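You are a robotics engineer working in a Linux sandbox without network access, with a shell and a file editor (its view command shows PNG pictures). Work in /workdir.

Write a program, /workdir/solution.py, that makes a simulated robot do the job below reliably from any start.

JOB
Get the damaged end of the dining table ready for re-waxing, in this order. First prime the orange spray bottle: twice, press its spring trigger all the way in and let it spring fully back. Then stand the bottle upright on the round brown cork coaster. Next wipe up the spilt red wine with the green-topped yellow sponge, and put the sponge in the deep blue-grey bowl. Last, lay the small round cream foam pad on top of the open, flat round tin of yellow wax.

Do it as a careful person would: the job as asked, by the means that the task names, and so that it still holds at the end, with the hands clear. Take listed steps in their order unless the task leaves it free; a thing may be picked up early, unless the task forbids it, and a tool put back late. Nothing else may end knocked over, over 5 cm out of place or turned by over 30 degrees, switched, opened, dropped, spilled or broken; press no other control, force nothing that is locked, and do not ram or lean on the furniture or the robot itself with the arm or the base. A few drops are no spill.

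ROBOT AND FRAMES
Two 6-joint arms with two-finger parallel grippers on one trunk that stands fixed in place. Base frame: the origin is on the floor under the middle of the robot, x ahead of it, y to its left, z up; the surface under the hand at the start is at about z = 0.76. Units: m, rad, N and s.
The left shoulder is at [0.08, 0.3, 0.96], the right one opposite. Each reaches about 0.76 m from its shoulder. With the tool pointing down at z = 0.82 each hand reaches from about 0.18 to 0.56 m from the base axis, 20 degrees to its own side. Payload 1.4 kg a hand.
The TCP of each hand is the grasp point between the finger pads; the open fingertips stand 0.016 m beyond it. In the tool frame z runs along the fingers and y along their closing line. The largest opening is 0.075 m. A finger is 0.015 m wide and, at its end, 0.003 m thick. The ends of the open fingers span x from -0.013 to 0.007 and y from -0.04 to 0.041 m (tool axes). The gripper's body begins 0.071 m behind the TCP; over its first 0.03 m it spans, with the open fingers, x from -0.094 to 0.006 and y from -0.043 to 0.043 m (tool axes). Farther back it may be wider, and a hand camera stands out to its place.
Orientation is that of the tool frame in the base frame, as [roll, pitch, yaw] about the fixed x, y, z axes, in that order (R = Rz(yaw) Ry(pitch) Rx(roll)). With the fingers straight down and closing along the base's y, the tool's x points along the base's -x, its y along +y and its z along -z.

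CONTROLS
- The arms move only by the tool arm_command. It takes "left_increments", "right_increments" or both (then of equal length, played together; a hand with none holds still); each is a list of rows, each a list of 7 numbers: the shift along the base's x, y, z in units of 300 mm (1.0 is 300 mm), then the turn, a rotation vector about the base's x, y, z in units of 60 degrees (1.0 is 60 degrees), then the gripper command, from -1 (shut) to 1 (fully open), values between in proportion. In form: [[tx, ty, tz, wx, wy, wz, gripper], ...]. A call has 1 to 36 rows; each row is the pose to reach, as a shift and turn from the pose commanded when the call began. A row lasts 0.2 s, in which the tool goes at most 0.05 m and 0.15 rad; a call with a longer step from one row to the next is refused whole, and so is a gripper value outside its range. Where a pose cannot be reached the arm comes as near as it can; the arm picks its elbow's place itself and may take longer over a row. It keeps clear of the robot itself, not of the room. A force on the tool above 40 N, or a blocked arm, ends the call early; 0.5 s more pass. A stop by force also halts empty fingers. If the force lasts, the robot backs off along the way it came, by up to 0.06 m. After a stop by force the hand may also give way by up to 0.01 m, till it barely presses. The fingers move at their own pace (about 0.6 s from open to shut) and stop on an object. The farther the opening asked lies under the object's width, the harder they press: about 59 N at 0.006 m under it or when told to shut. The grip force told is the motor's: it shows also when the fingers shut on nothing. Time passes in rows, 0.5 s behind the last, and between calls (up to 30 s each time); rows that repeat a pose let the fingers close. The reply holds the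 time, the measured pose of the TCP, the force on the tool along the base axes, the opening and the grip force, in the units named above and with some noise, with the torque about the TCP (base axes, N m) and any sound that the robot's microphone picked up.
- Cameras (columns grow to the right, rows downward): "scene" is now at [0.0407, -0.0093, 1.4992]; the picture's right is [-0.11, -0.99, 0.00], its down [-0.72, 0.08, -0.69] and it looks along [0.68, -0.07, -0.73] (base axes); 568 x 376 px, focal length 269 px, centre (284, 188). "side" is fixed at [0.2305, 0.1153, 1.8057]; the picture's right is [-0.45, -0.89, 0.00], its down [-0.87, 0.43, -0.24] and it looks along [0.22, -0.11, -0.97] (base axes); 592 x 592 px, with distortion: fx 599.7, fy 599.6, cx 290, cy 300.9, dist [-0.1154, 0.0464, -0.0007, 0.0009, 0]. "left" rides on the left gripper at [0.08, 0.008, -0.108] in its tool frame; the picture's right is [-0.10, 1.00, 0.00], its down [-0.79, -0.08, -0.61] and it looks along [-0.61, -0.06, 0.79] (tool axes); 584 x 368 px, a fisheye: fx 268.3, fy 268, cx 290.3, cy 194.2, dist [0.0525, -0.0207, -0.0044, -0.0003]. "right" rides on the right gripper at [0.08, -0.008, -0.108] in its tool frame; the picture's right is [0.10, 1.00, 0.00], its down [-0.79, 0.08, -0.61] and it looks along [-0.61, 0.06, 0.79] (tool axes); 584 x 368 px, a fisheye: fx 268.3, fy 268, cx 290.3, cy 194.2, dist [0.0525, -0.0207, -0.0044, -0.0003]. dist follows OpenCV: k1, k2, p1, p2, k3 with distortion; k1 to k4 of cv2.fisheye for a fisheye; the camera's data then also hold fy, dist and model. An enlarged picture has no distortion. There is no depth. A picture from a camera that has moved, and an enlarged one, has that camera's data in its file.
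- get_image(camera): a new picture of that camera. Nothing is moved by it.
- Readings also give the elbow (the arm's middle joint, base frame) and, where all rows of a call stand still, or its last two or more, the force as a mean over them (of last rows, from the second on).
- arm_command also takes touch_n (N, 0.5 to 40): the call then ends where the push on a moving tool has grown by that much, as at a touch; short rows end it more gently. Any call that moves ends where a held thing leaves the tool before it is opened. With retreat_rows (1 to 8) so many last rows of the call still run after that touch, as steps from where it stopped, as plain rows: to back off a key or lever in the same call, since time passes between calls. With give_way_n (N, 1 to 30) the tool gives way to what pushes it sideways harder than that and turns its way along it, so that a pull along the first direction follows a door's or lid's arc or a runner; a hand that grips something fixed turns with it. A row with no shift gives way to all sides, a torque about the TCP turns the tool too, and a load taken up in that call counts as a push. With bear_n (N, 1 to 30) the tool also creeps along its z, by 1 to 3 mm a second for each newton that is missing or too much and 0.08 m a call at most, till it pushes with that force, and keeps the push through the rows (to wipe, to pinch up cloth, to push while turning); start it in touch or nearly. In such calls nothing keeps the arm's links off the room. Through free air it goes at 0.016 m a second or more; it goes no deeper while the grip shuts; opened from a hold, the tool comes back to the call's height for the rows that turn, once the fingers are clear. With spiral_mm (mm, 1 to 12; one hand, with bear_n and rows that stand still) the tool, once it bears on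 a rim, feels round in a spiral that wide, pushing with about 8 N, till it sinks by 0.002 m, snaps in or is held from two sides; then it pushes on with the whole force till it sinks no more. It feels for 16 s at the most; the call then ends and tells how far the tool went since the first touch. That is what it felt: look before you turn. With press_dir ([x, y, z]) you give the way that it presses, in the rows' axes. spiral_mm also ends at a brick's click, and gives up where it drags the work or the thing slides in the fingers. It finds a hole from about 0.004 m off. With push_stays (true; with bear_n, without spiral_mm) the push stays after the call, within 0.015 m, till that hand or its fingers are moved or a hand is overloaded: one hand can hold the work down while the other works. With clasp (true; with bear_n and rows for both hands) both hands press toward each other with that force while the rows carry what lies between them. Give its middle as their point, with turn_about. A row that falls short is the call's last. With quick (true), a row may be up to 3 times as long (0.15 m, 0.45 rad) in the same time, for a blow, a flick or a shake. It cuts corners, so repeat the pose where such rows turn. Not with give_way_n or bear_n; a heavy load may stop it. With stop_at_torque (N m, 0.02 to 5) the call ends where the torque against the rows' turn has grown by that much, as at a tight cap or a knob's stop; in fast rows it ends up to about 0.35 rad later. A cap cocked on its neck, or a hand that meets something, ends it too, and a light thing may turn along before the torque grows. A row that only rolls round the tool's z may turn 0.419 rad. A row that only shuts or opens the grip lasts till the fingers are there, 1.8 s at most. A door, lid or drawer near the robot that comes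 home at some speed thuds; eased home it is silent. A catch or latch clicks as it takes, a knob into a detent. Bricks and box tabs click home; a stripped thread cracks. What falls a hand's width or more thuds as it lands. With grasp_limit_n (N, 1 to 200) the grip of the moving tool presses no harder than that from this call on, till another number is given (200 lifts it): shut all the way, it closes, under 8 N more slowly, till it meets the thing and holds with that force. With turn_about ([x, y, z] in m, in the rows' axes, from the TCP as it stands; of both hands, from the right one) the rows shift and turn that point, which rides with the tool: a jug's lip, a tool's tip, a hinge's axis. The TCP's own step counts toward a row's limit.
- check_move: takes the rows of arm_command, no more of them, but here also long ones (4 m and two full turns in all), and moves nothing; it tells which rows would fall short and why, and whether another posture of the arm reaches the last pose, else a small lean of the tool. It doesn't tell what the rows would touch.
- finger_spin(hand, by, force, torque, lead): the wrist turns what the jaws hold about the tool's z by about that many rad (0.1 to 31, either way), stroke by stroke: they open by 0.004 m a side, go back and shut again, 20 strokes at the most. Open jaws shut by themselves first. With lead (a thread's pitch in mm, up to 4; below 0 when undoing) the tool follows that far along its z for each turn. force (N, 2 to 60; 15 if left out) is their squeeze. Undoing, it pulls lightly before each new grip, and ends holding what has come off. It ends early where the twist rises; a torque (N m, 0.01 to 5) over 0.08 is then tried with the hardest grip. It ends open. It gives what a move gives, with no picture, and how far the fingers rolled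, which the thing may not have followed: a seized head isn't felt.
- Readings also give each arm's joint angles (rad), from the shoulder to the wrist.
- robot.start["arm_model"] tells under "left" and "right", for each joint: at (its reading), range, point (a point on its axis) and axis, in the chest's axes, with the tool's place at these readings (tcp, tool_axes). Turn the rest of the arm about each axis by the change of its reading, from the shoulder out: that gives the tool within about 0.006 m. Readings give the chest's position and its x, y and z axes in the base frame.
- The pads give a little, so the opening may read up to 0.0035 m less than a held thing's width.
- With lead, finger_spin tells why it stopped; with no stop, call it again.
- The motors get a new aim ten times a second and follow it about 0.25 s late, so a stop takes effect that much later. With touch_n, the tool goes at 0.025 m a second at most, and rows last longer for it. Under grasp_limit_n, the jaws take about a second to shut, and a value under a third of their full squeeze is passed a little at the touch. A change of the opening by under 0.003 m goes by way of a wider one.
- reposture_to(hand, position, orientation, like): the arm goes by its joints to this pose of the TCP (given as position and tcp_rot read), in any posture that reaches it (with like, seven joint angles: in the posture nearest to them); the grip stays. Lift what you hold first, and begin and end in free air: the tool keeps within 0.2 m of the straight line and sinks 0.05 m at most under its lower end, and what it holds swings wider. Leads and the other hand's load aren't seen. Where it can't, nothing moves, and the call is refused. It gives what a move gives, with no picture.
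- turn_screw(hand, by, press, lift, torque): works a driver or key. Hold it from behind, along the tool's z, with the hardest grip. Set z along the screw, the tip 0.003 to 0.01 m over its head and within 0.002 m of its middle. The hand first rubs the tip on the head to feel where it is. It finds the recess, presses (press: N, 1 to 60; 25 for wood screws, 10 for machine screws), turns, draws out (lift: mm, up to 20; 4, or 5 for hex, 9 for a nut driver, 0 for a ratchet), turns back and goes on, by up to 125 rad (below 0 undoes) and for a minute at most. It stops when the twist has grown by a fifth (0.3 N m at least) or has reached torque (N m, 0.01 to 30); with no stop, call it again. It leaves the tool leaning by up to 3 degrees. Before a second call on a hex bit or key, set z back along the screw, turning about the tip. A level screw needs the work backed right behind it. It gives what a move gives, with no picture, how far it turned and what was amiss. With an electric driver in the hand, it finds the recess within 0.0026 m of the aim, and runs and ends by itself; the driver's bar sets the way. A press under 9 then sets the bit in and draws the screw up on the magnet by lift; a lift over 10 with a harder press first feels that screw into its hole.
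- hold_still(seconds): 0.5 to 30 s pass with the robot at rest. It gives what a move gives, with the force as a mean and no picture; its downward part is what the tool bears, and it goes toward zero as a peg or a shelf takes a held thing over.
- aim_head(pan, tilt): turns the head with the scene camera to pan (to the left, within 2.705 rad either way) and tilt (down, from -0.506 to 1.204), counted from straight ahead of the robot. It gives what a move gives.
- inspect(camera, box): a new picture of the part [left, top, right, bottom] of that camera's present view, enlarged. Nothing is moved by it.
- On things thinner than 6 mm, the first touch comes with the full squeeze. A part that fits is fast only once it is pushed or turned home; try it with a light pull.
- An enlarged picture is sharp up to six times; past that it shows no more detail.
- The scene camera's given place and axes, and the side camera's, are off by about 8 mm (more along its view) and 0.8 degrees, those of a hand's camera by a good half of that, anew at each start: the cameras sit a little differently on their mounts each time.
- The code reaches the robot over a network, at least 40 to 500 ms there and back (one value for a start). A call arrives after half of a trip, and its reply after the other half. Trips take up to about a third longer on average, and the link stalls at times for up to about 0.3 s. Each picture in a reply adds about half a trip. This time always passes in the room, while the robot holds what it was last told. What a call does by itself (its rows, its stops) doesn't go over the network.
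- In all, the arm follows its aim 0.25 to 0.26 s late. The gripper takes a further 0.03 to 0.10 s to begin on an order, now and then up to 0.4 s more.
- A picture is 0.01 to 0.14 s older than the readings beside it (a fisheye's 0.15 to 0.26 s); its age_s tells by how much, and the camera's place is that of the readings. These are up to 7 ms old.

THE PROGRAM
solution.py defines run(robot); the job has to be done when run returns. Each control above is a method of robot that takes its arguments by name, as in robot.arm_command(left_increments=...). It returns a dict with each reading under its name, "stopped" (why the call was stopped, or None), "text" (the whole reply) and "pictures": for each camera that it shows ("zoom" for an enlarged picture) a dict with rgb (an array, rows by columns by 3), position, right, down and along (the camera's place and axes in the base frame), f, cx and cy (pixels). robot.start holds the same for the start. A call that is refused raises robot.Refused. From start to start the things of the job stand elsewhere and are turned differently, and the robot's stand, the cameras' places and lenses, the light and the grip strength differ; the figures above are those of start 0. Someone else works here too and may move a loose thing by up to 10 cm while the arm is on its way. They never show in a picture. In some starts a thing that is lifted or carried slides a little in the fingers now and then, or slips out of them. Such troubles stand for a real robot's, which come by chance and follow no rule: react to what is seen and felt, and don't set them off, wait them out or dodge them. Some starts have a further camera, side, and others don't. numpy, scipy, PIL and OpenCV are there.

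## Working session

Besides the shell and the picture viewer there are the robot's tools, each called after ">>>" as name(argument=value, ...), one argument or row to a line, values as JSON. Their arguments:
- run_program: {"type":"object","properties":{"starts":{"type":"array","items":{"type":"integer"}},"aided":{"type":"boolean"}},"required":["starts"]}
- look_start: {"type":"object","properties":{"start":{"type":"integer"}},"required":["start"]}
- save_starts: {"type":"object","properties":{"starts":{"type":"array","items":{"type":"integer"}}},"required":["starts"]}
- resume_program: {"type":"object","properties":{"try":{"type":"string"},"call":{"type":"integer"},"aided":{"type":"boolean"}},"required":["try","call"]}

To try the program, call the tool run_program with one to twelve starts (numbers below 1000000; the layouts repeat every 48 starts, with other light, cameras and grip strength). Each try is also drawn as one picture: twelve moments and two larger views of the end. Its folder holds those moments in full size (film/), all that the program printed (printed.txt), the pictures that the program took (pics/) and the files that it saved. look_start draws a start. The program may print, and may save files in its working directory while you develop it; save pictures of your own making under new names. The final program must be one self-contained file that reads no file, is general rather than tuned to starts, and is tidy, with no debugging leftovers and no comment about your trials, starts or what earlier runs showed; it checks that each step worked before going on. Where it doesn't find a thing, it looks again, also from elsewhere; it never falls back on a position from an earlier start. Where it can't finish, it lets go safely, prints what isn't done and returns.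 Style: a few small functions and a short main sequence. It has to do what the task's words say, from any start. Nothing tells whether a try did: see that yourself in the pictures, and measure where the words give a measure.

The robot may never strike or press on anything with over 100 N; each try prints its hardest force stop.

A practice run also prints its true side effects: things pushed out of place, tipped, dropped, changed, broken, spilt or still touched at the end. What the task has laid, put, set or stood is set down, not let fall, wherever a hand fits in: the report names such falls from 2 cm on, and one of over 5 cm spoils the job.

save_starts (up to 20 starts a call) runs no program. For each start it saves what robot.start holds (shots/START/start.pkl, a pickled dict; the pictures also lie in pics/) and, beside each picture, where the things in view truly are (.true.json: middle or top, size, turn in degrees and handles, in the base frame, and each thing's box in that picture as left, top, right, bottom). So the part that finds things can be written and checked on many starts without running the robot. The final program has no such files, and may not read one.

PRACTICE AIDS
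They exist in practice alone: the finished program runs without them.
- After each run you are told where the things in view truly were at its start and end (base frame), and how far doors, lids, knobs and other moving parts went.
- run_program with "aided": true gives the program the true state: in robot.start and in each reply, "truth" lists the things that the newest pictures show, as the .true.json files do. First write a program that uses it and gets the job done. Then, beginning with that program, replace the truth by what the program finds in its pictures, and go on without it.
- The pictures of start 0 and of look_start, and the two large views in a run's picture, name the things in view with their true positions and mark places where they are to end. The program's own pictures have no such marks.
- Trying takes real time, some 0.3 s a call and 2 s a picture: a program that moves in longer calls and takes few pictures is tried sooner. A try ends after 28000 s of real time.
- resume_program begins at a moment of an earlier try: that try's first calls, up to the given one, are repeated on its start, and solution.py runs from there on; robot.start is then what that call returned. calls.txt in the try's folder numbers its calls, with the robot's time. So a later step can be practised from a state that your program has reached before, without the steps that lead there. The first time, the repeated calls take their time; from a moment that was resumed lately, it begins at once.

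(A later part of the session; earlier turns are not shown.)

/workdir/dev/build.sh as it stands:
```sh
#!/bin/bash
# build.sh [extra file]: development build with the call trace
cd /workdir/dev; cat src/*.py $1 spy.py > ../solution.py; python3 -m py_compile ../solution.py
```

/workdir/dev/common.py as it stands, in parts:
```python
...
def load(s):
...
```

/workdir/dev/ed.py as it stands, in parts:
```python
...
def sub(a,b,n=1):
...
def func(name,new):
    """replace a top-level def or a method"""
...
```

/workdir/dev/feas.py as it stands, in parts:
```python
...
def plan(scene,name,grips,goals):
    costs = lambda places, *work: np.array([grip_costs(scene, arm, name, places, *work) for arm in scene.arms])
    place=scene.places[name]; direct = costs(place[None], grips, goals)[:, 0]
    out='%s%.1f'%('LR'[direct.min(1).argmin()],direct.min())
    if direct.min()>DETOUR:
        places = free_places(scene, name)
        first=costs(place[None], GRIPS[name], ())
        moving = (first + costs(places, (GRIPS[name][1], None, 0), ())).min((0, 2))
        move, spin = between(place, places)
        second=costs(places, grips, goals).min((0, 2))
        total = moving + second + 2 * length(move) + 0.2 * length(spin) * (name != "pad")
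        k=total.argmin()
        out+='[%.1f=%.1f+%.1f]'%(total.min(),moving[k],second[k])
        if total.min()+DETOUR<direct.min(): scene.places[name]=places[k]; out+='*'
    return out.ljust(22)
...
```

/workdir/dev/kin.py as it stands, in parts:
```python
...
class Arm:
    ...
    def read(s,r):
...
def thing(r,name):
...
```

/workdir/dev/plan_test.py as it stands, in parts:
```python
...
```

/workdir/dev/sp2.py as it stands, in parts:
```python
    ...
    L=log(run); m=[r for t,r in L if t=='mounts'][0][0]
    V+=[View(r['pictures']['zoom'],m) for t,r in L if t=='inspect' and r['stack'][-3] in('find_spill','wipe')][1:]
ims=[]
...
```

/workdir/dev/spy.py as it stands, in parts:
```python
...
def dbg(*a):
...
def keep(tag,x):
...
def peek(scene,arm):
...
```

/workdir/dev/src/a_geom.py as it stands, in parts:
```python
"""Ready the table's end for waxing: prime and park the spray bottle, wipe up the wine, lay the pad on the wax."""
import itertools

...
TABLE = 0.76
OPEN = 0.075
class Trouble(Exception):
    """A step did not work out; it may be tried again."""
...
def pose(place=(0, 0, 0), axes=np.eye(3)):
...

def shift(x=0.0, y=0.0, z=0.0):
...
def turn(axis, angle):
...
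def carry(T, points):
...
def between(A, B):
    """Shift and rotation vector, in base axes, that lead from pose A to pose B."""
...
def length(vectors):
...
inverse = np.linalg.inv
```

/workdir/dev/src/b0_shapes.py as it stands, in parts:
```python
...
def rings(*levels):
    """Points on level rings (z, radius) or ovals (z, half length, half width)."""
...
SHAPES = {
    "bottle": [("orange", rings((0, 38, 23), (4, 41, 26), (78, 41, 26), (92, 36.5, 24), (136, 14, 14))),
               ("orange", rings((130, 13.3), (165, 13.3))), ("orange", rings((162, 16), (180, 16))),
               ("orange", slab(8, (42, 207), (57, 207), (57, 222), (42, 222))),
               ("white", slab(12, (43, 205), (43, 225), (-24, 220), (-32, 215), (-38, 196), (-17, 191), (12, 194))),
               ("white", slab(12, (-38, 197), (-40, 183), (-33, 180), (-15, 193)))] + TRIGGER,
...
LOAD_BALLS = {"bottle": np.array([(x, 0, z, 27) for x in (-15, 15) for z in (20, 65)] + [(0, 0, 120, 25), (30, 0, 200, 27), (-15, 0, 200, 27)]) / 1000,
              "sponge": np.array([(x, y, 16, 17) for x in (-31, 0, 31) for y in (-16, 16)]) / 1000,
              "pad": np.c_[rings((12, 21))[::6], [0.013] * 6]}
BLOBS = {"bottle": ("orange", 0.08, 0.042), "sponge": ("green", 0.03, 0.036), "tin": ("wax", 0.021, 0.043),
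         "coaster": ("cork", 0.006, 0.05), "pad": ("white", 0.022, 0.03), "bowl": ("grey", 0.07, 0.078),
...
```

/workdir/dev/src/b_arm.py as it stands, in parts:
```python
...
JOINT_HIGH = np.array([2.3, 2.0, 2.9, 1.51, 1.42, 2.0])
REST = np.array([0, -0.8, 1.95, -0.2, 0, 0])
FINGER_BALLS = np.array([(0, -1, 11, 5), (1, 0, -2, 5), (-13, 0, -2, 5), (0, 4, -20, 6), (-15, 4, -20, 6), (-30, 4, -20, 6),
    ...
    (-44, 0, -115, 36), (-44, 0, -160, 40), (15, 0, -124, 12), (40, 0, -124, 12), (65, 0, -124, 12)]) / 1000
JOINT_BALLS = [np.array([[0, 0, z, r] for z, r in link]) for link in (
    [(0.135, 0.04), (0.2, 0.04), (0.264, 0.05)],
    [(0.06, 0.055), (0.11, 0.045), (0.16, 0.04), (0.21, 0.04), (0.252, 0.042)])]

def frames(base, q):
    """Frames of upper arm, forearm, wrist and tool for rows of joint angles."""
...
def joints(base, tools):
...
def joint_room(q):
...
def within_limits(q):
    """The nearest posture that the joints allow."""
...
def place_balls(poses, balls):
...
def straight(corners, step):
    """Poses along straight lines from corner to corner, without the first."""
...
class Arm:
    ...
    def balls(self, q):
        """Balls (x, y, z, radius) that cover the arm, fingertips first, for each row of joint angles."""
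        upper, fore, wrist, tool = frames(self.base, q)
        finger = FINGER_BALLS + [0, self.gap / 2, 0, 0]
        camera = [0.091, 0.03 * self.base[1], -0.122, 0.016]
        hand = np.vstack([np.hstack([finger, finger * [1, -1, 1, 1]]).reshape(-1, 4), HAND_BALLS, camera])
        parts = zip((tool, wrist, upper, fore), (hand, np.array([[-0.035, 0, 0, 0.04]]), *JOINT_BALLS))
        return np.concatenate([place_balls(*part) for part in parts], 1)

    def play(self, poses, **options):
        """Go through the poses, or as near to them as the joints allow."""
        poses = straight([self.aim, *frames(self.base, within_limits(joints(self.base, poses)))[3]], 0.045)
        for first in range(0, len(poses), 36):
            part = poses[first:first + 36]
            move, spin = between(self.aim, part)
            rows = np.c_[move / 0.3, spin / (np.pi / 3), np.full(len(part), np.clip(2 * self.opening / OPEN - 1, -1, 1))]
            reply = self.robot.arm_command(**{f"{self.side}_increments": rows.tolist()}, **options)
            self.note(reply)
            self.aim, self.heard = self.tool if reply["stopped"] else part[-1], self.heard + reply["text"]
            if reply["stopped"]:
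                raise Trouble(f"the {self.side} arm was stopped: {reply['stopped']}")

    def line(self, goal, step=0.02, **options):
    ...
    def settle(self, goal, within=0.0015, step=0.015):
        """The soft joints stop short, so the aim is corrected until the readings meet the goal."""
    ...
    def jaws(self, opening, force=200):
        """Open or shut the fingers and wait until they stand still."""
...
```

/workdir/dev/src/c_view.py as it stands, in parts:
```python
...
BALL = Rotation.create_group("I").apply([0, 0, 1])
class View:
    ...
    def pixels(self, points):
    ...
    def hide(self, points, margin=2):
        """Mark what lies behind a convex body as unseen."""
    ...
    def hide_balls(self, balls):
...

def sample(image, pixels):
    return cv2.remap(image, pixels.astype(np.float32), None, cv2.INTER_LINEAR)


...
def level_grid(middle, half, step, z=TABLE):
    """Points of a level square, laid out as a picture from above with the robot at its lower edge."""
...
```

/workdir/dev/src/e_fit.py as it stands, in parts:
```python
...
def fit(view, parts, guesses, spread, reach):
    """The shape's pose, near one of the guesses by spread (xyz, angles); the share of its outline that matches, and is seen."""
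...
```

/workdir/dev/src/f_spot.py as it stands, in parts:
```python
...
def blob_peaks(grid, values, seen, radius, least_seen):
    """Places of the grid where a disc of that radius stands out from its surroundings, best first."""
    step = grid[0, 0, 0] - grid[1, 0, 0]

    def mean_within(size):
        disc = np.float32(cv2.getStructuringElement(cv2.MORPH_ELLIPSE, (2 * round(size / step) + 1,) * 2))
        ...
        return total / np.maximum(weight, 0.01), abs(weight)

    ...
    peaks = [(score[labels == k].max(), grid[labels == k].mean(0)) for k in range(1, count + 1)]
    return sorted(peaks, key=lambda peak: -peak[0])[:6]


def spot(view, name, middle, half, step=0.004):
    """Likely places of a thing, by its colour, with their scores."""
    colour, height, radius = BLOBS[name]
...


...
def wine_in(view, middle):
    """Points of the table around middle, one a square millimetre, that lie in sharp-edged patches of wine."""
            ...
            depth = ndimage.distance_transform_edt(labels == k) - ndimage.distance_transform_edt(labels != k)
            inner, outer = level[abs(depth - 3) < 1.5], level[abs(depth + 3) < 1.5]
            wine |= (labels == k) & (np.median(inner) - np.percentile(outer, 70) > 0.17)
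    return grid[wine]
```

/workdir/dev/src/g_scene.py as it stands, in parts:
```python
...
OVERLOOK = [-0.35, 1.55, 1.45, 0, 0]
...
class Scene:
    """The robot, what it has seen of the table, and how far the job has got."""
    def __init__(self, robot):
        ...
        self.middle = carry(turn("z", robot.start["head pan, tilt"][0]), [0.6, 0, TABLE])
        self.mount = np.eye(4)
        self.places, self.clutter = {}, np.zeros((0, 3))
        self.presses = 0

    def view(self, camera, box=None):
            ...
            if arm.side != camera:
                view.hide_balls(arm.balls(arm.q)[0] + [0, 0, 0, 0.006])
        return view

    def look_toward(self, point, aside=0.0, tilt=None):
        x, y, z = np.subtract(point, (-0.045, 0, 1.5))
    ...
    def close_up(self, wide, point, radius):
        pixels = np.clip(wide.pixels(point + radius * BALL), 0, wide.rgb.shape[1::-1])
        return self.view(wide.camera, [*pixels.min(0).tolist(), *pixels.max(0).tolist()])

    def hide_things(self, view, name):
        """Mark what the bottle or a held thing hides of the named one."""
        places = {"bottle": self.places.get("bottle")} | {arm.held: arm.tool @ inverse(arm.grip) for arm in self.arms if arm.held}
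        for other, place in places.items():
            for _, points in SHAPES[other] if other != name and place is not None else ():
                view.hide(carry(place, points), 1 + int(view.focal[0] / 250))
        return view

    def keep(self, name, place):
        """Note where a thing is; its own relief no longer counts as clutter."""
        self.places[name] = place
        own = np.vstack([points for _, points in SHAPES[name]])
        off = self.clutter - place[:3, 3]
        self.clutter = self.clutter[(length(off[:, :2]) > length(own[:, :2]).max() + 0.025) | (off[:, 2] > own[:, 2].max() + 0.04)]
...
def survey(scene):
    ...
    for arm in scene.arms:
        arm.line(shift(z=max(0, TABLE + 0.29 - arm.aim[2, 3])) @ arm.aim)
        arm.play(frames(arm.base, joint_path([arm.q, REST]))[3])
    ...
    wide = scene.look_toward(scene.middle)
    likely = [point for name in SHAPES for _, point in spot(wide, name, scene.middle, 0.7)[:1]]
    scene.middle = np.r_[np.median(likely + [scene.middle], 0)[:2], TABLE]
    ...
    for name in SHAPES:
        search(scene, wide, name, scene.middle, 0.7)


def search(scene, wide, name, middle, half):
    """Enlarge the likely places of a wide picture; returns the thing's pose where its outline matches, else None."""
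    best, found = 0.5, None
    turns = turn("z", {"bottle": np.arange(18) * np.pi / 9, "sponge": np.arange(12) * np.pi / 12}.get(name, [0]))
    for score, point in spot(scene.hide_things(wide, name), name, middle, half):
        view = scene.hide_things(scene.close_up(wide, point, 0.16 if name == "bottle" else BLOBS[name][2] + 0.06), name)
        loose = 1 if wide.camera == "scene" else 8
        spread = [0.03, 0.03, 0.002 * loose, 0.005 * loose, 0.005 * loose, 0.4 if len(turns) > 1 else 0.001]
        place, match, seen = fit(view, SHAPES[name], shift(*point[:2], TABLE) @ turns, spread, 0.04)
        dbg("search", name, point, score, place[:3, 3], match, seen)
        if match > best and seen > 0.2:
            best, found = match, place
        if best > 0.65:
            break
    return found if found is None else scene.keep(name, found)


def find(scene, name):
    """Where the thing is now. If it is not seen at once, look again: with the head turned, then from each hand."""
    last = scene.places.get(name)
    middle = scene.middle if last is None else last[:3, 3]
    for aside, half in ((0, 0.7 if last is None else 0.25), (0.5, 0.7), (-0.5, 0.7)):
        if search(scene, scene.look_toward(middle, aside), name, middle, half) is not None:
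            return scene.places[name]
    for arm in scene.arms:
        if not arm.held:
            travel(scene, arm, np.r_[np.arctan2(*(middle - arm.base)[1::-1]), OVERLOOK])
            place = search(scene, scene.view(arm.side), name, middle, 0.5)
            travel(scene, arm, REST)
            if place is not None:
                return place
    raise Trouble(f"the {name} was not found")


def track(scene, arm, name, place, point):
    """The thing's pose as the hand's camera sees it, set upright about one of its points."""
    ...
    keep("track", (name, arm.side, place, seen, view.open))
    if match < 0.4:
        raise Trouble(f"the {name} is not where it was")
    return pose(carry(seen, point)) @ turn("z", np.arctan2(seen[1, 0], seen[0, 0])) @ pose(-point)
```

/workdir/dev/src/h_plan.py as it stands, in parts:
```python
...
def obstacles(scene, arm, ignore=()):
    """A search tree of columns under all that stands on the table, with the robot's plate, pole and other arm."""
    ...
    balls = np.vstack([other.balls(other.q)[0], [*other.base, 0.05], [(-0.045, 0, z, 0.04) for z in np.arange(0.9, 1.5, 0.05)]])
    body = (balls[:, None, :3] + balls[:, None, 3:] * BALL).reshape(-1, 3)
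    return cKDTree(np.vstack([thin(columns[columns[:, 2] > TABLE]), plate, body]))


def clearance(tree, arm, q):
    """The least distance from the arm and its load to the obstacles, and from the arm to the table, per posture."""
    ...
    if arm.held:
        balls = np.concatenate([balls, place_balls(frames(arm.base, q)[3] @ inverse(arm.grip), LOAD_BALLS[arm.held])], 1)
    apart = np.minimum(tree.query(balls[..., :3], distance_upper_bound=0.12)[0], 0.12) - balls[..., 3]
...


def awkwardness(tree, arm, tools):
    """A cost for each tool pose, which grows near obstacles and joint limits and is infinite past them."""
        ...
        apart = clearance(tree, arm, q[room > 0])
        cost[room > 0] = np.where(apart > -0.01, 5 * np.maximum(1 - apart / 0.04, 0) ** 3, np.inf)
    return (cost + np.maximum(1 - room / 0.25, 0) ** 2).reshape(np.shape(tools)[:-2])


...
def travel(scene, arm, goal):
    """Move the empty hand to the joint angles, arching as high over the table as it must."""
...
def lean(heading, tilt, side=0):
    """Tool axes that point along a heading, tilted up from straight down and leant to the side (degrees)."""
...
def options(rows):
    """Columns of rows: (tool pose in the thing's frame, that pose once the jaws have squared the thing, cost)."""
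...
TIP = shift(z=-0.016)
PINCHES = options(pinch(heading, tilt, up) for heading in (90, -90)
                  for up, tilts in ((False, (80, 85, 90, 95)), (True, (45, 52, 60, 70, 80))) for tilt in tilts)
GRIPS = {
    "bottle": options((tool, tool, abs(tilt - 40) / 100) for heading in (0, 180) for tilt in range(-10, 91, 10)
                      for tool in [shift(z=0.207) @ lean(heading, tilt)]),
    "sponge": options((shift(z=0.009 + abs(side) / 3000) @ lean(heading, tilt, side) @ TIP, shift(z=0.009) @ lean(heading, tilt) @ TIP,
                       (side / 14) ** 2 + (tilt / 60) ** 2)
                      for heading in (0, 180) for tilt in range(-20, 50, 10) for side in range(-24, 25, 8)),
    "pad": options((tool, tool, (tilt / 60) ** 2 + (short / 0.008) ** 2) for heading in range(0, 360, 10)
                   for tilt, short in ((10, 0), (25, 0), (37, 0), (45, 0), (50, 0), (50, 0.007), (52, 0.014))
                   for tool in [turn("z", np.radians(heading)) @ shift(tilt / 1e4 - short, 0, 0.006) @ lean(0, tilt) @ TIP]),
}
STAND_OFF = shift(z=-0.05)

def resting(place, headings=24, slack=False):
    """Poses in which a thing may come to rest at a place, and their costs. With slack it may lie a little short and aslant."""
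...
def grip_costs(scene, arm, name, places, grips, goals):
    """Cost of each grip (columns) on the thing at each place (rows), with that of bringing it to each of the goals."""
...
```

View /workdir/dev/m.png

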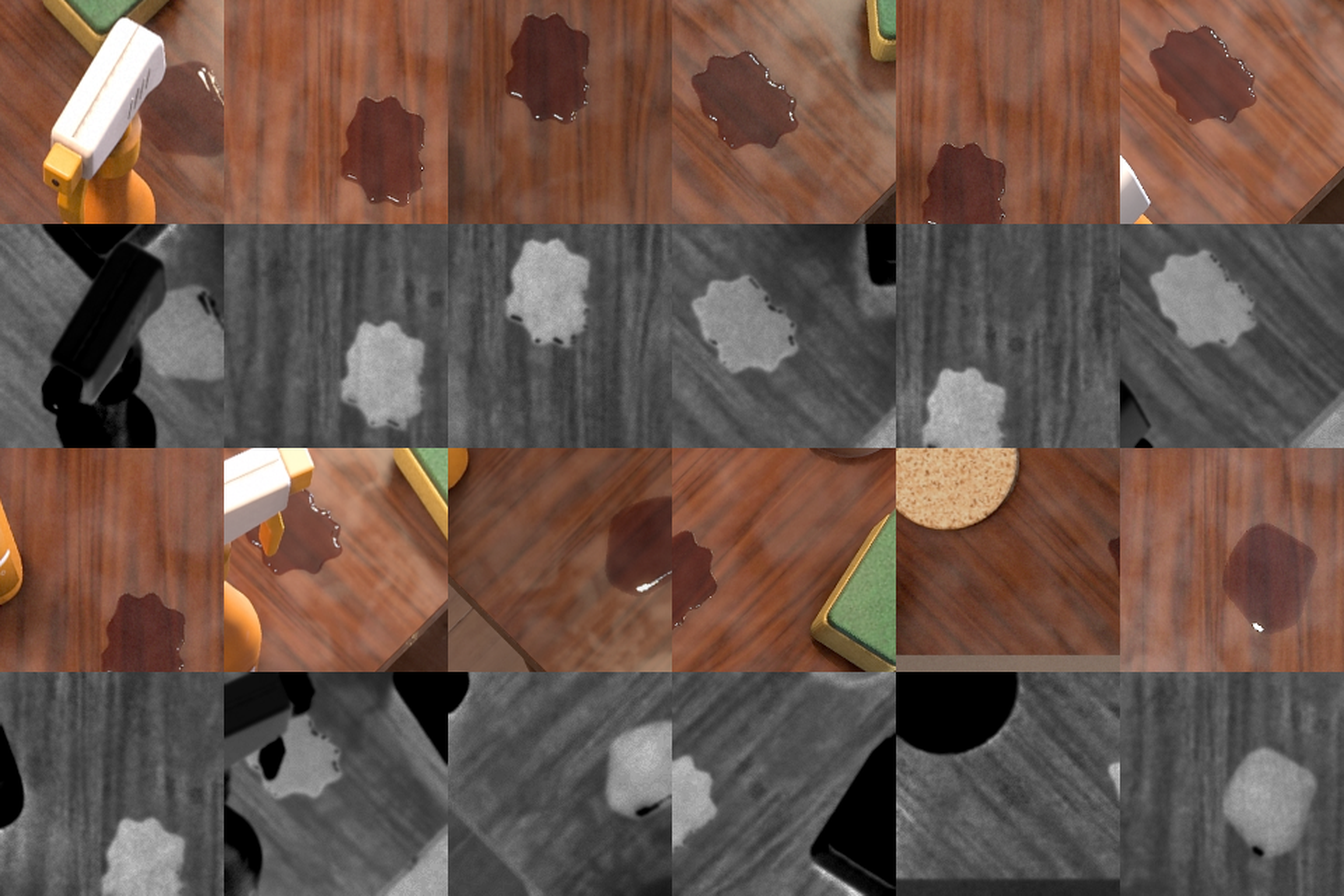

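```bash
cd /workdir/dev; rm m.png; sed -i "s/r\['stack'\]\[-3\] in('find_spill','wipe')/r['stack'][-3:][0] in('find_spill','wipe')/" sp2.py; python3 sp2.py
```

```text
(no output)
```

View /workdir/dev/m.png

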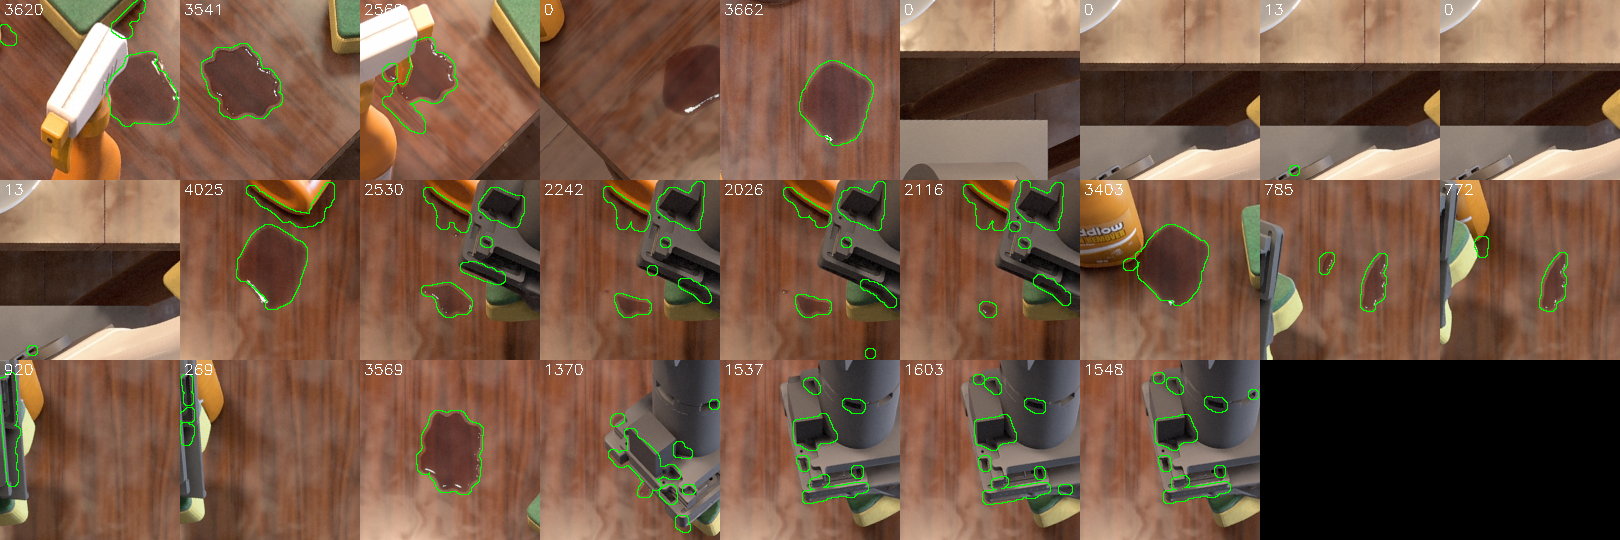

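```bash
cd /workdir/dev; cp -r src src_ctx2; python3 - <<'EOF'
from ed import *
sub('''            inner, outer = level[abs(depth - 3) < 1.5], level[abs(depth + 3) < 1.5]
            wine |= (labels == k) & (np.median(inner) - np.percentile(outer, 70) > 0.17)
''','''            inner, outer = level[abs(depth - 3) < 1.5], level[(abs(depth + 3) < 1.5) & seen]
            if len(outer) and np.median(inner) - np.percentile(outer, 70) > 0.17:
                wine |= labels == k
''')
# arm
sub('REST = np.array([0, -0.8','STIFFNESS = np.array([80, 80, 80, 10, 10, 10])\nREST = np.array([0, -0.8')
func('follow','''
    def bearing(self, poses):
        """The aims at which the soft joints hold the tool, with its load, in these poses."""
        q = within_limits(joints(self.base, poses))
        height = lambda q: (frames(self.base, q)[3] @ inverse(self.grip) @ [0, 0, 0.07, 1])[:, 2]
        levers = np.stack([height(q + change) - height(q) for change in 0.01 * np.eye(6)], 1) / 0.01
        return frames(self.base, q + WEIGHTS[self.held] * levers / STIFFNESS)[3]
''')
sub('''        self.mount = np.eye(4)
        self.held = self.grip = None
''','''        self.mount, self.bias = np.eye(4), np.eye(4)
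        self.held = self.grip = None
''')
sub('''    def play(self''','''    def load(self, q):
        """Balls that cover the held thing, for each row of joint angles."""
        return place_balls(frames(self.base, q)[3] @ inverse(self.grip), LOAD_BALLS[self.held])

    def play(self''')
sub('np.concatenate([balls, place_balls(frames(arm.base, q)[3] @ inverse(arm.grip), LOAD_BALLS[arm.held])], 1)','np.concatenate([balls, arm.load(q)], 1)')
sub('''JOINT_BALLS = [np.array([[0, 0, z, r] for z, r in link]) for link in (
    [(0.135, 0.04), (0.2, 0.04), (0.264, 0.05)],
    [(0.06, 0.055), (0.11, 0.045), (0.16, 0.04), (0.21, 0.04), (0.252, 0.042)])]''',
'''LINK_BALLS = [np.array([(x, 0, z, radius) for x, z, radius in link]) / 1000 for link in (
    [(-35, 0, 40)], [(0, 135, 40), (0, 200, 40), (0, 264, 45)],
    [(-22, 50, 55), (-17, 100, 50), (-12, 140, 45), (-8, 180, 41), (-4, 215, 38), (0, 252, 40)])]''')
sub('(hand, np.array([[-0.035, 0, 0, 0.04]]), *JOINT_BALLS)','(hand, *LINK_BALLS)')
sub('BLOBS = {','''WEIGHTS = {"bottle": 4.2, "sponge": 0.2, "pad": 0.1}
HOMES = {"bottle": ("coaster", 0.006), "sponge": ("bowl", 0.018), "pad": ("tin", 0.021)}
BLOBS = {''')
# scene
sub('''        self.places, self.clutter = {}, np.zeros((0, 3))
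''','''        self.places, self.clutter, self.spill = {}, np.zeros((0, 3)), np.zeros((0, 3))
''')
sub('''                view.hide_balls(arm.balls(arm.q)[0] + [0, 0, 0, 0.006])
''','''                view.hide_balls(arm.balls(arm.q)[0] + [0, 0, 0, 0.006])
            if arm.held:
                view.hide(skin(arm.load(arm.q)[0] + [0, 0, 0, 0.005]))
''')
sub('''def sample(image''','''def skin(balls):
    return (balls[:, None, :3] + balls[:, None, 3:] * BALL).reshape(-1, 3)


def sample(image''')
sub('''    body = (balls[:, None, :3] + balls[:, None, 3:] * BALL).reshape(-1, 3)
    return cKDTree(np.vstack([thin(columns[columns[:, 2] > TABLE]), plate, body]))''','''    return cKDTree(np.vstack([thin(columns[columns[:, 2] > TABLE]), plate, skin(balls)]))''')
func('hide_things','''
    def hide_things(self, view, name):
        """Mark what other things may hide of the named one."""
        for other in set(HOMES) & set(self.places) - {name} if name != "bottle" else ():
            for _, points in SHAPES[other]:
                view.hide(carry(self.places[other], points), 1 + int(view.focal[0] / 250))
        return view

    def level(self, name, point):
        """The height of what a thing seen at this point stands on."""
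        support, height = HOMES.get(name, (None, 0))
        return TABLE + height * (support in self.places and length(point[:2] - self.places[support][:2, 3]) < 0.055)
''')
sub('''        arm.line(shift(z=max(0, TABLE + 0.29''','''        arm.jaws(0.025, 10)
        arm.line(shift(z=max(0, TABLE + 0.29''')
sub('''        search(scene, wide, name, scene.middle, 0.7)
''','''        search(scene, wide, name, scene.middle, 0.7)
    search_spill(scene, wide)
''')
func('search','''
def search(scene, wide, name, middle, half):
    """Enlarge the likely places of a wide picture; returns the thing's pose where its outline matches, else None."""
    best, found = 0.5, None
    turns = turn("z", {"bottle": np.arange(18) * np.pi / 9, "sponge": np.arange(12) * np.pi / 12}.get(name, [0]))
    loose = 1 if wide.camera == "scene" else 8
    spread = [0.03, 0.03, 0.002 * loose, 0.005 * loose, 0.005 * loose, 0.4 if len(turns) > 1 else 0.001]
    last = [carry(scene.places[name], [0, 0, BLOBS[name][1]])] if name in scene.places else []
    for point in last + spot(scene.hide_things(wide, name), name, middle, half):
        view = scene.hide_things(scene.close_up(wide, point, 0.16 if name == "bottle" else BLOBS[name][2] + 0.06), name)
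        place, match, seen = fit(view, SHAPES[name], shift(*point[:2], scene.level(name, point)) @ turns, spread, 0.04)
        dbg("search", name, point, place[:3, 3], match, seen)
        if match > best and seen > 0.2:
            best, found = match, place
        if best > 0.65:
            break
    return found if found is None else scene.keep(name, found)


def search_spill(scene, wide):
    """Enlarge the likely places of a wide picture until one shows a puddle of wine; tells whether one did."""
    for point in spot(scene.hide_things(wide, "spill"), "spill", scene.middle, 0.5):
        wine = wine_in(scene.hide_things(scene.close_up(wide, point, 0.13), "spill"), point)
        wine = wine[length(wine - point) < 0.06]
        dbg("spill", point, len(wine))
        if len(wine) > 1000:
            scene.spill = wine
            return True
    return False
''')
sub('return sorted(peaks, key=lambda peak: -peak[0])[:6]','return [point for _, point in sorted(peaks, key=lambda peak: -peak[0])[:6]]')
sub('"""Likely places of a thing, by its colour, with their scores."""','"""Likely places of a thing, by its colour."""')
sub('for _, point in spot(wide, name, scene.middle, 0.7)[:1]','for point in spot(wide, name, scene.middle, 0.7)[:1]')
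func('find','''
def find(scene, name):
    """Where the thing is now. If it is not seen at once, look again: with the head turned, then from each hand."""
    middle = scene.places[name][:3, 3] if name in scene.places else scene.middle
    shows = lambda wide, half: search_spill(scene, wide) if name == "spill" else search(scene, wide, name, middle, half) is not None
    found = any(shows(scene.look_toward(middle, aside), half) for aside, half in ((0, 0.35), (0.5, 0.7), (-0.5, 0.7)))
    for arm in scene.arms:
        if not found and not arm.held:
            travel(scene, arm, np.r_[np.arctan2(*(middle - arm.base)[1::-1]), OVERLOOK])
            found = shows(scene.view(arm.side), 0.5)
            travel(scene, arm, REST)
    if not found:
        raise Trouble(f"the {name} was not found")
    return scene.places.get(name)
''')
sub('''    if match < 0.4:
        raise Trouble(f"the {name} is not''','''    if match < 0.3:
        raise Trouble(f"the {name} is not''')
sub('''        pixels = np.clip(wide.pixels(point + radius * BALL), 0, wide.rgb.shape[1::-1])
        return self.view(wide.camera, [*pixels.min(0).tolist(), *pixels.max(0).tolist()])''',
'''        pixels, size = wide.pixels(point + radius * BALL), np.array(wide.rgb.shape[1::-1])
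        return self.view(wide.camera, np.r_[np.clip(pixels.min(0), 0, size - 30), np.clip(pixels.max(0), 30, size)].tolist())''')
# plan
sub('apart > -0.01,','apart > -0.02,')
import re
s=open('src/h_plan.py').read()
a=s.index('GRIPS = {'); b=s.index('STAND_OFF =')
s=s[:a]+'''GRIPS = {
    "bottle": options((shift(z=0.207) @ lean(heading + skew, tilt), shift(z=0.207) @ lean(heading, tilt), abs(tilt - 40) / 100 + (skew / 14) ** 2)
                      for heading in (0, 180) for tilt in range(-10, 91, 10) for skew in range(-24, 25, 12)),
    "sponge": options((shift(z=0.009 + abs(side) / 3000) @ lean(heading, tilt, side) @ TIP, shift(z=0.009) @ lean(heading, tilt) @ TIP,
                       (side / 14) ** 2 + (tilt / 60) ** 2)
                      for heading in (0, 180) for tilt in range(-20, 50, 10) for side in range(-24, 25, 8)),
    "pad": options((tool, tool, (tilt / 60) ** 2 + (short / 8) ** 2) for heading in range(0, 360, 6)
                   for tilt, short, height in ((10, 0, 6), (25, 0, 6), (37, 0, 6), (45, 0, 7), (49, 0, 8), (52, 5, 10), (55, 10, 12), (55, 17, 12))
                   for tool in [turn("z", np.radians(heading)) @ shift((tilt / 10 - short) / 1000, 0, height / 1000) @ lean(0, tilt) @ TIP]),
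}
'''+s[b:]
open('src/h_plan.py','w').write(s)
func('free_places','''
def free_places(scene, arm, name):
    """Poses on the bare table among the things of the job."""
    known = np.array([place[:3, 3] for place in scene.places.values()])
    points = np.vstack([np.linspace(a, b, 9) for a, b in itertools.product(known, known)])
    points = np.vstack([scene.places[name][:3, 3], points[np.unique(np.round(points[:, :2] / 0.04), axis=0, return_index=True)[1]]])
    points[:, 2] = TABLE
    room = np.minimum(obstacles(scene, arm, [name]).query(points)[0], cKDTree(scene.spill).query(points)[0] + 0.01)
    return np.concatenate([resting(point, 1 if name == "pad" else 12)[0] for point in points[room >= min(0.075, room.max())]])
''')
EOF
cat > src/i_handle.py <<'EOF'


# ---------------------------------------------------------------- handling

DETOUR = 2.5
SQUEEZED = {"bottle": 0.0, "sponge": 0.04, "pad": 0.04}


def reach_for(scene, name, grips, goals=(), may_move=True):
    """Bring an open hand round a thing. Where no hand could do the work from there, the thing is first set down elsewhere."""
    costs = lambda places, *work: np.array([grip_costs(scene, arm, name, places, *work) for arm in scene.arms])
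    place = find(scene, name)
    direct = costs(place[None], grips, goals)[:, 0]
    dbg("direct", direct.min(1))
    if may_move and direct.min() > DETOUR:
        places = free_places(scene, scene.arms[0], name)
        moving = (costs(place[None], GRIPS[name], ()) + costs(places, (GRIPS[name][1], None, 0), ())).min((0, 2))
        move, spin = between(place, places)
        total = moving + costs(places, grips, goals).min((0, 2)) + 2 * length(move) + 0.2 * length(spin) * (name != "pad")
        dbg("relay", total.min(), places[total.argmin()][:3, 3])
        if total.min() + DETOUR < direct.min():
            goal = resting(places[total.argmin(), :3, 3]) if name == "pad" else options([(places[total.argmin()], 0)])
            arm = pick_up(scene, name, [goal], may_move=False)
            set_down(scene, arm, bring(scene, arm, goal))
            return reach_for(scene, name, grips, goals, may_move=False)
    if direct.min() == np.inf:
        raise Trouble(f"no hand reaches the {name} and where it must go")
    which, k = np.unravel_index(direct.argmin(), direct.shape)
    arm, grip = scene.arms[which], grips[0][k]
    dbg("grip", name, arm.side, k, joints(arm.base, place @ grip))
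    travel(scene, arm, joints(arm.base, place @ grip @ STAND_OFF)[0])
    close_in(scene, arm, name, grip)
    arm.grip, arm.bias = grips[1][k], pose(between(place @ grip, scene.places[name] @ grip)[0])
    return arm


def close_in(scene, arm, name, grip):
    """Take the open fingers round the thing, guided by the hand's camera."""
    for distance, within in ((0.05, 0.006), (0.035, 0.002)):
        arm.settle(scene.places[name] @ grip @ shift(z=-distance), within)
        scene.places[name] = track(scene, arm, name, scene.places[name], grip[:3, 3])
    arm.settle(scene.places[name] @ grip, 0.002, 0.008)


def holds(arm):
    return 0.018 < arm.gap < 0.033 if arm.held == "bottle" else arm.squeeze > 0.7


def check_hold(arm):
    if not holds(arm):
        raise Trouble(f"the {arm.held} is not held well")


def pick_up(scene, name, goals, may_move=True):
    arm = reach_for(scene, name, GRIPS[name], goals, may_move)
    arm.jaws(SQUEEZED[name])
    arm.held, lifted = name, shift(z=0.02) @ arm.tool
    check_hold(arm)
    peek(scene, arm)
    arm.line(arm.bearing(lifted)[0], 0.01)
    arm.settle(lifted, 0.008, 0.01)
    check_hold(arm)
    return arm


def bring(scene, arm, goal, hover=0.016):
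    """Carry the held thing, level and as low as is safe, to just over one of the goal's poses; returns the tool's pose for that one."""
    tree = obstacles(scene, arm, ["coaster"])
    tools = goal[0] @ arm.grip
    ends = awkwardness(obstacles(scene, arm, ["coaster"] + ["tin"] * (arm.held == "pad")), arm, tools)
    ends += goal[1] + 0.3 * length(between(arm.tool, tools)[1])
    routes = []
    for k, rise in itertools.product(np.argsort(ends)[:5], (0, 0.02, 0.04, 0.07, 0.11, 0.16, 0.26)):
        z = max(arm.tool[2, 3], tools[k, 2, 3] + hover) + rise
        corners = [arm.tool, shift(z=z - arm.tool[2, 3]) @ arm.tool, shift(z=z - tools[k, 2, 3]) @ tools[k], shift(z=hover) @ tools[k]]
        q = joints(arm.base, straight(corners, 0.015))
        tight = np.maximum(1 - clearance(tree, arm, within_limits(q)) / 0.03, 0)
        routes.append((ends[k] + 20 * rise + 2 * (tight ** 3).sum() - 10 * np.minimum(joint_room(q), 0).sum(), corners, tools[k]))
    cost, corners, tool = min(routes, key=lambda route: route[0])
    dbg("bring", cost, corners[1][2, 3], joints(arm.base, tool), arm.bias[:3, 3])
    if cost == np.inf:
        raise Trouble(f"the {arm.held} cannot be brought to its place with this grip")
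    for corner in [corners[1], *(arm.bias @ corners[2:])]:
        if abs(corner - arm.tool).max() > 0.01:
            arm.play(arm.bearing(straight([arm.tool, corner], 0.012 if arm.held == "bottle" else 0.02)))
            check_hold(arm)
    return arm.bias @ tool


def set_down(scene, arm, tool):
    """Lower the held thing until the arm no longer bears it, let go and withdraw."""
    arm.settle(shift(z=0.012) @ tool, 0.004, 0.01)
    check_hold(arm)
    peek(scene, arm)
    arm.play(straight([arm.aim, arm.bearing(tool)[0], shift(z=-0.002) @ tool], 0.005))
    withdraw(scene, arm)


def withdraw(scene, arm):
    if arm.held:
        scene.places[arm.held], arm.held = inverse(arm.bias) @ arm.tool @ inverse(arm.grip), None
    arm.jaws(OPEN)
    arm.line(arm.aim @ STAND_OFF, 0.012)
    travel(scene, arm, REST)


def let_go(scene):
    """Set down whatever is still held on the nearest bare spot, and raise the arms."""
    for arm in scene.arms:
        with contextlib.suppress(Trouble):
            if arm.held and holds(arm):
                places = free_places(scene, arm, arm.held)[:, None] @ resting(np.zeros(3), 24 if arm.held == "pad" else 1)[0]
                places = places.reshape(-1, 4, 4)
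                set_down(scene, arm, bring(scene, arm, (places, 10 * length(between(arm.tool, places)[0]))))
        for _ in range(3):
            with contextlib.suppress(Trouble):
                if length(arm.q - REST) > 0.6:
                    withdraw(scene, arm)
EOF
cat > src/j_steps.py <<'EOF'


# ---------------------------------------------------------------- the job

def prime_bottle(scene):
    """Pinch trigger and collar together twice, opening fully after each click."""
    if scene.presses < 2:
        arm = reach_for(scene, "bottle", PINCHES)
        press(scene, arm)
        if scene.presses < 2:
            close_in(scene, arm, "bottle", arm.grip)
            press(scene, arm)
        withdraw(scene, arm)


def press(scene, arm):
    arm.heard = ""
    arm.jaws(0, 26)
    pressed = "click" in arm.heard
    dbg("press", arm.gap, arm.squeeze, pressed)
    peek(scene, arm)
    scene.presses += pressed
    arm.jaws(OPEN)
    if not pressed:
        raise Trouble("the trigger did not go all the way in")


def home(scene, name):
    """The poses in which the thing may end on its support, and their costs."""
    support, height = HOMES[name]
    poses, costs = resting(np.r_[find(scene, support)[:2, 3], TABLE + height], slack=name == "pad")
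    return poses, costs + ([hindrance(scene, place) for place in poses] if name == "bottle" else 0)


def hindrance(scene, place):
    """How awkward it is to reach the pad, the tin and the spill with the bottle standing so."""
    trial = copy.copy(scene)
    trial.places, trial.clutter = {"bottle": place}, scene.clutter[:0]
    spots = [shift(z=0.021 * (name == "tin")) @ scene.places[name] for name in ("pad", "tin") if name in scene.places]
    tools, _, cost = GRIPS["pad"]
    return sum(min(15, *((awkwardness(obstacles(trial, arm), arm, spot @ tools) + cost).min() for arm in scene.arms)) for spot in spots)


def at_home(scene, name, within):
    off = length((find(scene, name) - find(scene, HOMES[name][0]))[:2, 3])
    dbg("at home", name, off)
    return off < within


def put_home(scene, name, within):
    """Set the thing down on or in its support, unless it is there already."""
    support = HOMES[name][0]
    arm = next((arm for arm in scene.arms if arm.held == name), None)
    if not arm and at_home(scene, name, within):
        return
    goal = home(scene, name)
    arm = arm or pick_up(scene, name, [goal])
    tool = bring(scene, arm, goal, 0.1 if support == "bowl" else 0.016)
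    if support != "coaster":
        expected = arm.bias @ scene.places[support]
        move = between(expected, track(scene, arm, support, expected, np.array([0, 0, BLOBS[support][1]])))[0]
        tool = pose(move * (1, 1, 0.5)) @ tool
        arm.settle(shift(z=arm.tool[2, 3] - tool[2, 3]) @ tool, 0.005)
    set_down(scene, arm, tool)
    if not at_home(scene, name, within):
        raise Trouble(f"the {name} did not come to rest in the middle of the {support}")


def scrub(scene, arm, wine, depth):
    """Press the sponge on the table and draw it to and fro over the wine, keeping off the things around."""
    middle = (wine.min(0) + wine.max(0)) / 2
    tool = bring(scene, arm, resting(middle))
    axes = (tool @ inverse(arm.grip))[:3, :3]
    half = np.maximum(abs((wine - middle) @ axes).max(0), 0.03) + 0.005
    zigzag = [pose(axes @ (half * (x, y * (-1) ** lane, 0))) for lane, x in enumerate(np.linspace(-1, 1, 5)) for y in (-1, 1)]
    grid = level_grid((0, 0), 0.1, 0.005, 0).reshape(-1, 3)
    q = joints(arm.base, pose(grid) @ inverse(arm.bias) @ tool)
    room = np.minimum(clearance(obstacles(scene, arm), arm, within_limits(q)), joint_room(q))
    free = grid[room >= min(0.012, room.max())]
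    way = free[cKDTree(free).query(straight([pose(), *zigzag, pose()], 0.015)[:, :3, 3])[1]]
    dbg("scrub", middle, half, way.min(0), way.max(0))
    arm.play(straight([arm.aim, *(pose(way - (0, 0, depth)) @ tool)], 0.02))
    peek(scene, arm)
    arm.line(shift(z=0.03 + depth) @ arm.aim)
    check_hold(arm)


def wine_left(scene, arm):
    """Take the sponge out of the head's line of sight and look at the wiped place."""
    middle = scene.spill.mean(0)
    poses = np.concatenate([resting(middle + offset, 12)[0] for offset in rings((30, 130), (30, 200), (110, 200))[::3]])
    sight = cKDTree(np.linspace(middle, (0.04, 0, 1.5), 80))
    hiding = np.maximum(0.06 - clearance(sight, arm, within_limits(joints(arm.base, poses @ arm.grip))), 0)
    bring(scene, arm, (poses, 200 * hiding + 5 * length(poses[:, :3, 3] - middle)), 0)
    view = scene.hide_things(scene.close_up(scene.look_toward(middle), middle, 0.13), "spill")
    wine = wine_in(view, middle)
    dbg("wine left", len(wine), sample(view.open, view.pixels(scene.spill[None])).mean())
    return wine[cKDTree(scene.spill).query(wine)[0] < 0.02]


def wipe_spill(scene):
    wine = scene.spill
    arm = pick_up(scene, "sponge", [resting(wine.mean(0)), home(scene, "sponge")])
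    for depth, drops in ((0.008, 25), (0.012, 25), (0.016, 60), (0.02, 150)):
        scrub(scene, arm, wine, depth)
        wine = wine_left(scene, arm)
        if len(wine) < drops:
            return
    raise Trouble("some wine is left")


STEPS = {
    "look the table over": survey,
    "prime the bottle": prime_bottle,
    "stand the bottle on the coaster": lambda scene: put_home(scene, "bottle", 0.018),
    "find the spill": lambda scene: find(scene, "spill"),
    "wipe up the wine": wipe_spill,
    "put the sponge in the bowl": lambda scene: put_home(scene, "sponge", 0.04),
    "lay the pad on the tin": lambda scene: put_home(scene, "pad", 0.02),
}


def achieve(scene, step):
    for _ in range(5):
        try:
            STEPS[step](scene)
            return True
        except (Trouble, scene.robot.Refused) as trouble:
            print(f"Trying to {step}: {trouble}")
            dbg("TROUBLE", trouble)
            let_go(scene)
    return False


def run(robot):
    scene = Scene(robot)
    left = list(itertools.dropwhile(lambda step: achieve(scene, step), STEPS))
    print("Not done: " + "; ".join(left) if left else "The job is done.")
EOF
sed -i 's/^import itertools/import contextlib\nimport copy\nimport itertools/' src/a_geom.py
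sed -i 's/free_places(scene, name)/free_places(scene, scene.arms[0], name)/' feas.py
./build.sh; python3 feas.py 28 30 5 35 0
```

```text
28 R0.7                   L0.8                   R3.6[2.9=0.2+2.4]      L0.6                   4s
30 L1.3                   L0.0                   R1.4                   L10.3[15.6=14.9+0.2]   5s
5 R0.1                   L0.2                   R1.6                   R8.4[14.4=13.0+1.0]    4s
35 L0.0                   L0.0                   R2.4                   Linf[13.6=6.2+7.1]*    4s
0 L1.0                   L1.0                   R1.1                   R11.6[4.6=3.7+0.6]*    8s
```

>>> run_program(
  starts=[46,0,2],
  aided=true,
)

```text
start 46: the program ran to its end; ended at 780 s after 503 calls; force stops 0; side effects: none; picture: runs/011_start46/film.png
truly, at the start (base frame, m): small spray bottle trigger middle [0.414, 0.234, 0.94], turned to -0.0 degrees (shut 0.0, open 20.0); small spray bottle middle [0.435, 0.212, 0.872], turned -46.0 degrees; coaster top [0.557, 0.22, 0.766], turned -176.0 degrees; sponge middle [0.398, -0.11, 0.776]; slop bowl middle [0.322, -0.281, 0.803], turned -92.0 degrees; round foam wax pad middle [0.547, -0.143, 0.772]; furniture wax tin middle [0.552, 0.047, 0.771], turned 23.0 degrees; pepper mill middle [0.545, -0.27, 0.85], turned -180.0 degrees; wax tin lid middle [0.38, -0.47, 0.764], turned 180.0 degrees; salt shaker middle [0.605, -0.29, 0.804], turned -180.0 degrees; butter dish lid middle [0.565, -0.45, 0.796], turned -90.0 degrees; butter dish middle [0.565, -0.45, 0.768], turned -90.0 degrees; coaster middle [0.557, 0.22, 0.763], turned -176.0 degrees; soup spoon middle [0.69, -0.19, 0.769], turned -88.0 degrees; remote off button middle [0.7, -0.408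, 0.77], slid to -0.0 (shut 0.0, open 0.002); remote dim button middle [0.7, -0.431, 0.77], slid to -0.0 (shut 0.0, open 0.002)
truly, at the end (base frame, m): small spray bottle trigger middle [0.516, 0.236, 0.946], turned to -0.0 degrees (shut 0.0, open 20.0); small spray bottle middle [0.543, 0.221, 0.878], turned -29.0 degrees; coaster top [0.557, 0.22, 0.766], turned -176.0 degrees; sponge middle [0.322, -0.292, 0.798]; slop bowl middle [0.327, -0.287, 0.803], turned -96.0 degrees; round foam wax pad middle [0.556, 0.024, 0.793]; furniture wax tin middle [0.553, 0.042, 0.771], turned 24.0 degrees
truly, parts that move: small spray bottle trigger turns from 0 (shut) to 20 (open) degrees: -0 at the start, -0 to 20 on the way, -0 at the end; remote off button slides from 0 (shut) to 2 (open) mm: -0 at the start, -0 to -0 on the way, -0 at the end; remote dim button slides from 0 (shut) to 2 (open) mm: -0 at the start, -0 to -0 on the way, -0 at the end; remote on button slides from 0 (shut) to 2 (open) mm: -0 at the start, -0 to -0 on the way, -0 at the end
Trying to wipe up the wine: some wine is left
Trying to lay the pad on the tin: the pad did not come to rest in the middle of the tin
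Trying to lay the pad on the tin: the pad is not where it was
The job is done.

start 0: the program ran to its end; ended at 526 s after 393 calls; force stops 0; side effects: slop bowl was pushed out of place; picture: runs/011_start0/film.png
truly, at the start (base frame, m): small spray bottle trigger middle [0.501, 0.241, 0.94], turned to -0.0 degrees (shut 0.0, open 20.0); small spray bottle middle [0.49, 0.212, 0.872], turned -111.0 degrees; coaster top [0.619, 0.26, 0.766], turned -125.0 degrees; sponge middle [0.458, -0.098, 0.776]; slop bowl middle [0.447, -0.268, 0.803], turned -91.0 degrees; round foam wax pad middle [0.706, -0.13, 0.772]; furniture wax tin middle [0.695, 0.097, 0.771], turned -106.0 degrees; wax tin lid middle [0.48, -0.42, 0.764], turned 180.0 degrees; pepper mill middle [0.645, -0.22, 0.85], turned -180.0 degrees; butter dish lid middle [0.665, -0.4, 0.796], turned -90.0 degrees; butter dish middle [0.665, -0.4, 0.768], turned -90.0 degrees; salt shaker middle [0.705, -0.24, 0.804], turned -180.0 degrees; coaster middle [0.619, 0.26, 0.763], turned -125.0 degrees; remote off button middle [0.8, -0.358, 0.77], slid to -0.0 (shut 0.0, open 0.002); remote dim button middle [0.8, -0.381, 0.77], slid to -0.0 (shut 0.0, open 0.002); candle remote middle [0.8, -0.38, 0.764], turned -180.0 degrees
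truly, at the end (base frame, m): small spray bottle trigger middle [0.65, 0.276, 0.946], turned to -0.0 degrees (shut 0.0, open 20.0); small spray bottle middle [0.623, 0.261, 0.878], turned -151.0 degrees; coaster top [0.619, 0.26, 0.766], turned -125.0 degrees; sponge middle [0.43, -0.352, 0.801]; slop bowl middle [0.425, -0.341, 0.803], turned -89.0 degrees; round foam wax pad middle [0.695, 0.097, 0.792]; furniture wax tin middle [0.694, 0.098, 0.771], turned -104.0 degrees
truly, parts that move: small spray bottle trigger turns from 0 (shut) to 20 (open) degrees: -0 at the start, -0 to 20 on the way, -0 at the end; remote off button slides from 0 (shut) to 2 (open) mm: -0 at the start, -0 to -0 on the way, -0 at the end; remote dim button slides from 0 (shut) to 2 (open) mm: -0 at the start, -0 to -0 on the way, -0 at the end; remote on button slides from 0 (shut) to 2 (open) mm: -0 at the start, -0 to -0 on the way, -0 at the end
Trying to prime the bottle: the bottle is not where it was
Trying to put the sponge in the bowl: the bowl is not where it was
Trying to lay the pad on the tin: the left arm was stopped: stopped in row 2 (left hand): the held thing left the tool; the commanded pose is now the measured one
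The job is done.

start 2: the program ran to its end; ended at 430 s after 317 calls; force stops 0; side effects: none; picture: runs/011_start2/film.png
truly, at the start (base frame, m): small spray bottle trigger middle [0.411, 0.255, 0.94], turned to -0.0 degrees (shut 0.0, open 20.0); small spray bottle middle [0.4, 0.226, 0.872], turned -111.0 degrees; coaster top [0.61, 0.32, 0.766], turned 20.0 degrees; sponge middle [0.434, -0.006, 0.776]; slop bowl middle [0.416, -0.178, 0.803], turned 82.0 degrees; round foam wax pad middle [0.616, -0.054, 0.772]; furniture wax tin middle [0.564, 0.146, 0.771], turned 61.0 degrees; wax tin lid middle [0.43, -0.37, 0.764], turned 180.0 degrees; coaster middle [0.61, 0.32, 0.763], turned 20.0 degrees; pepper mill middle [0.595, -0.17, 0.85], turned -180.0 degrees; butter dish lid middle [0.615, -0.35, 0.796], turned -90.0 degrees; butter dish middle [0.615, -0.35, 0.768], turned -90.0 degrees; salt shaker middle [0.655, -0.19, 0.804], turned -180.0 degrees; water jug middle [0.81, 0.31, 0.865], turned 20.0 degrees; candle remote middle [0.75, -0.33, 0.764], turned -180.0 degrees; soup spoon middle [0.74, -0.09, 0.769], turned -88.0 degrees
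truly, at the end (base frame, m): small spray bottle trigger middle [0.632, 0.347, 0.946], turned to -0.0 degrees (shut 0.0, open 20.0); small spray bottle middle [0.609, 0.327, 0.878], turned -139.0 degrees; coaster top [0.61, 0.32, 0.766], turned 20.0 degrees; sponge middle [0.415, -0.179, 0.796]; slop bowl middle [0.416, -0.178, 0.803], turned 82.0 degrees; round foam wax pad middle [0.561, 0.145, 0.792]; furniture wax tin middle [0.562, 0.146, 0.771], turned 58.0 degrees
truly, parts that move: small spray bottle trigger turns from 0 (shut) to 20 (open) degrees: -0 at the start, -0 to 20 on the way, -0 at the end
Trying to prime the bottle: the left arm was stopped: stopped in row 2 (left hand): the held thing left the tool; the commanded pose is now the measured one
The job is done.
```

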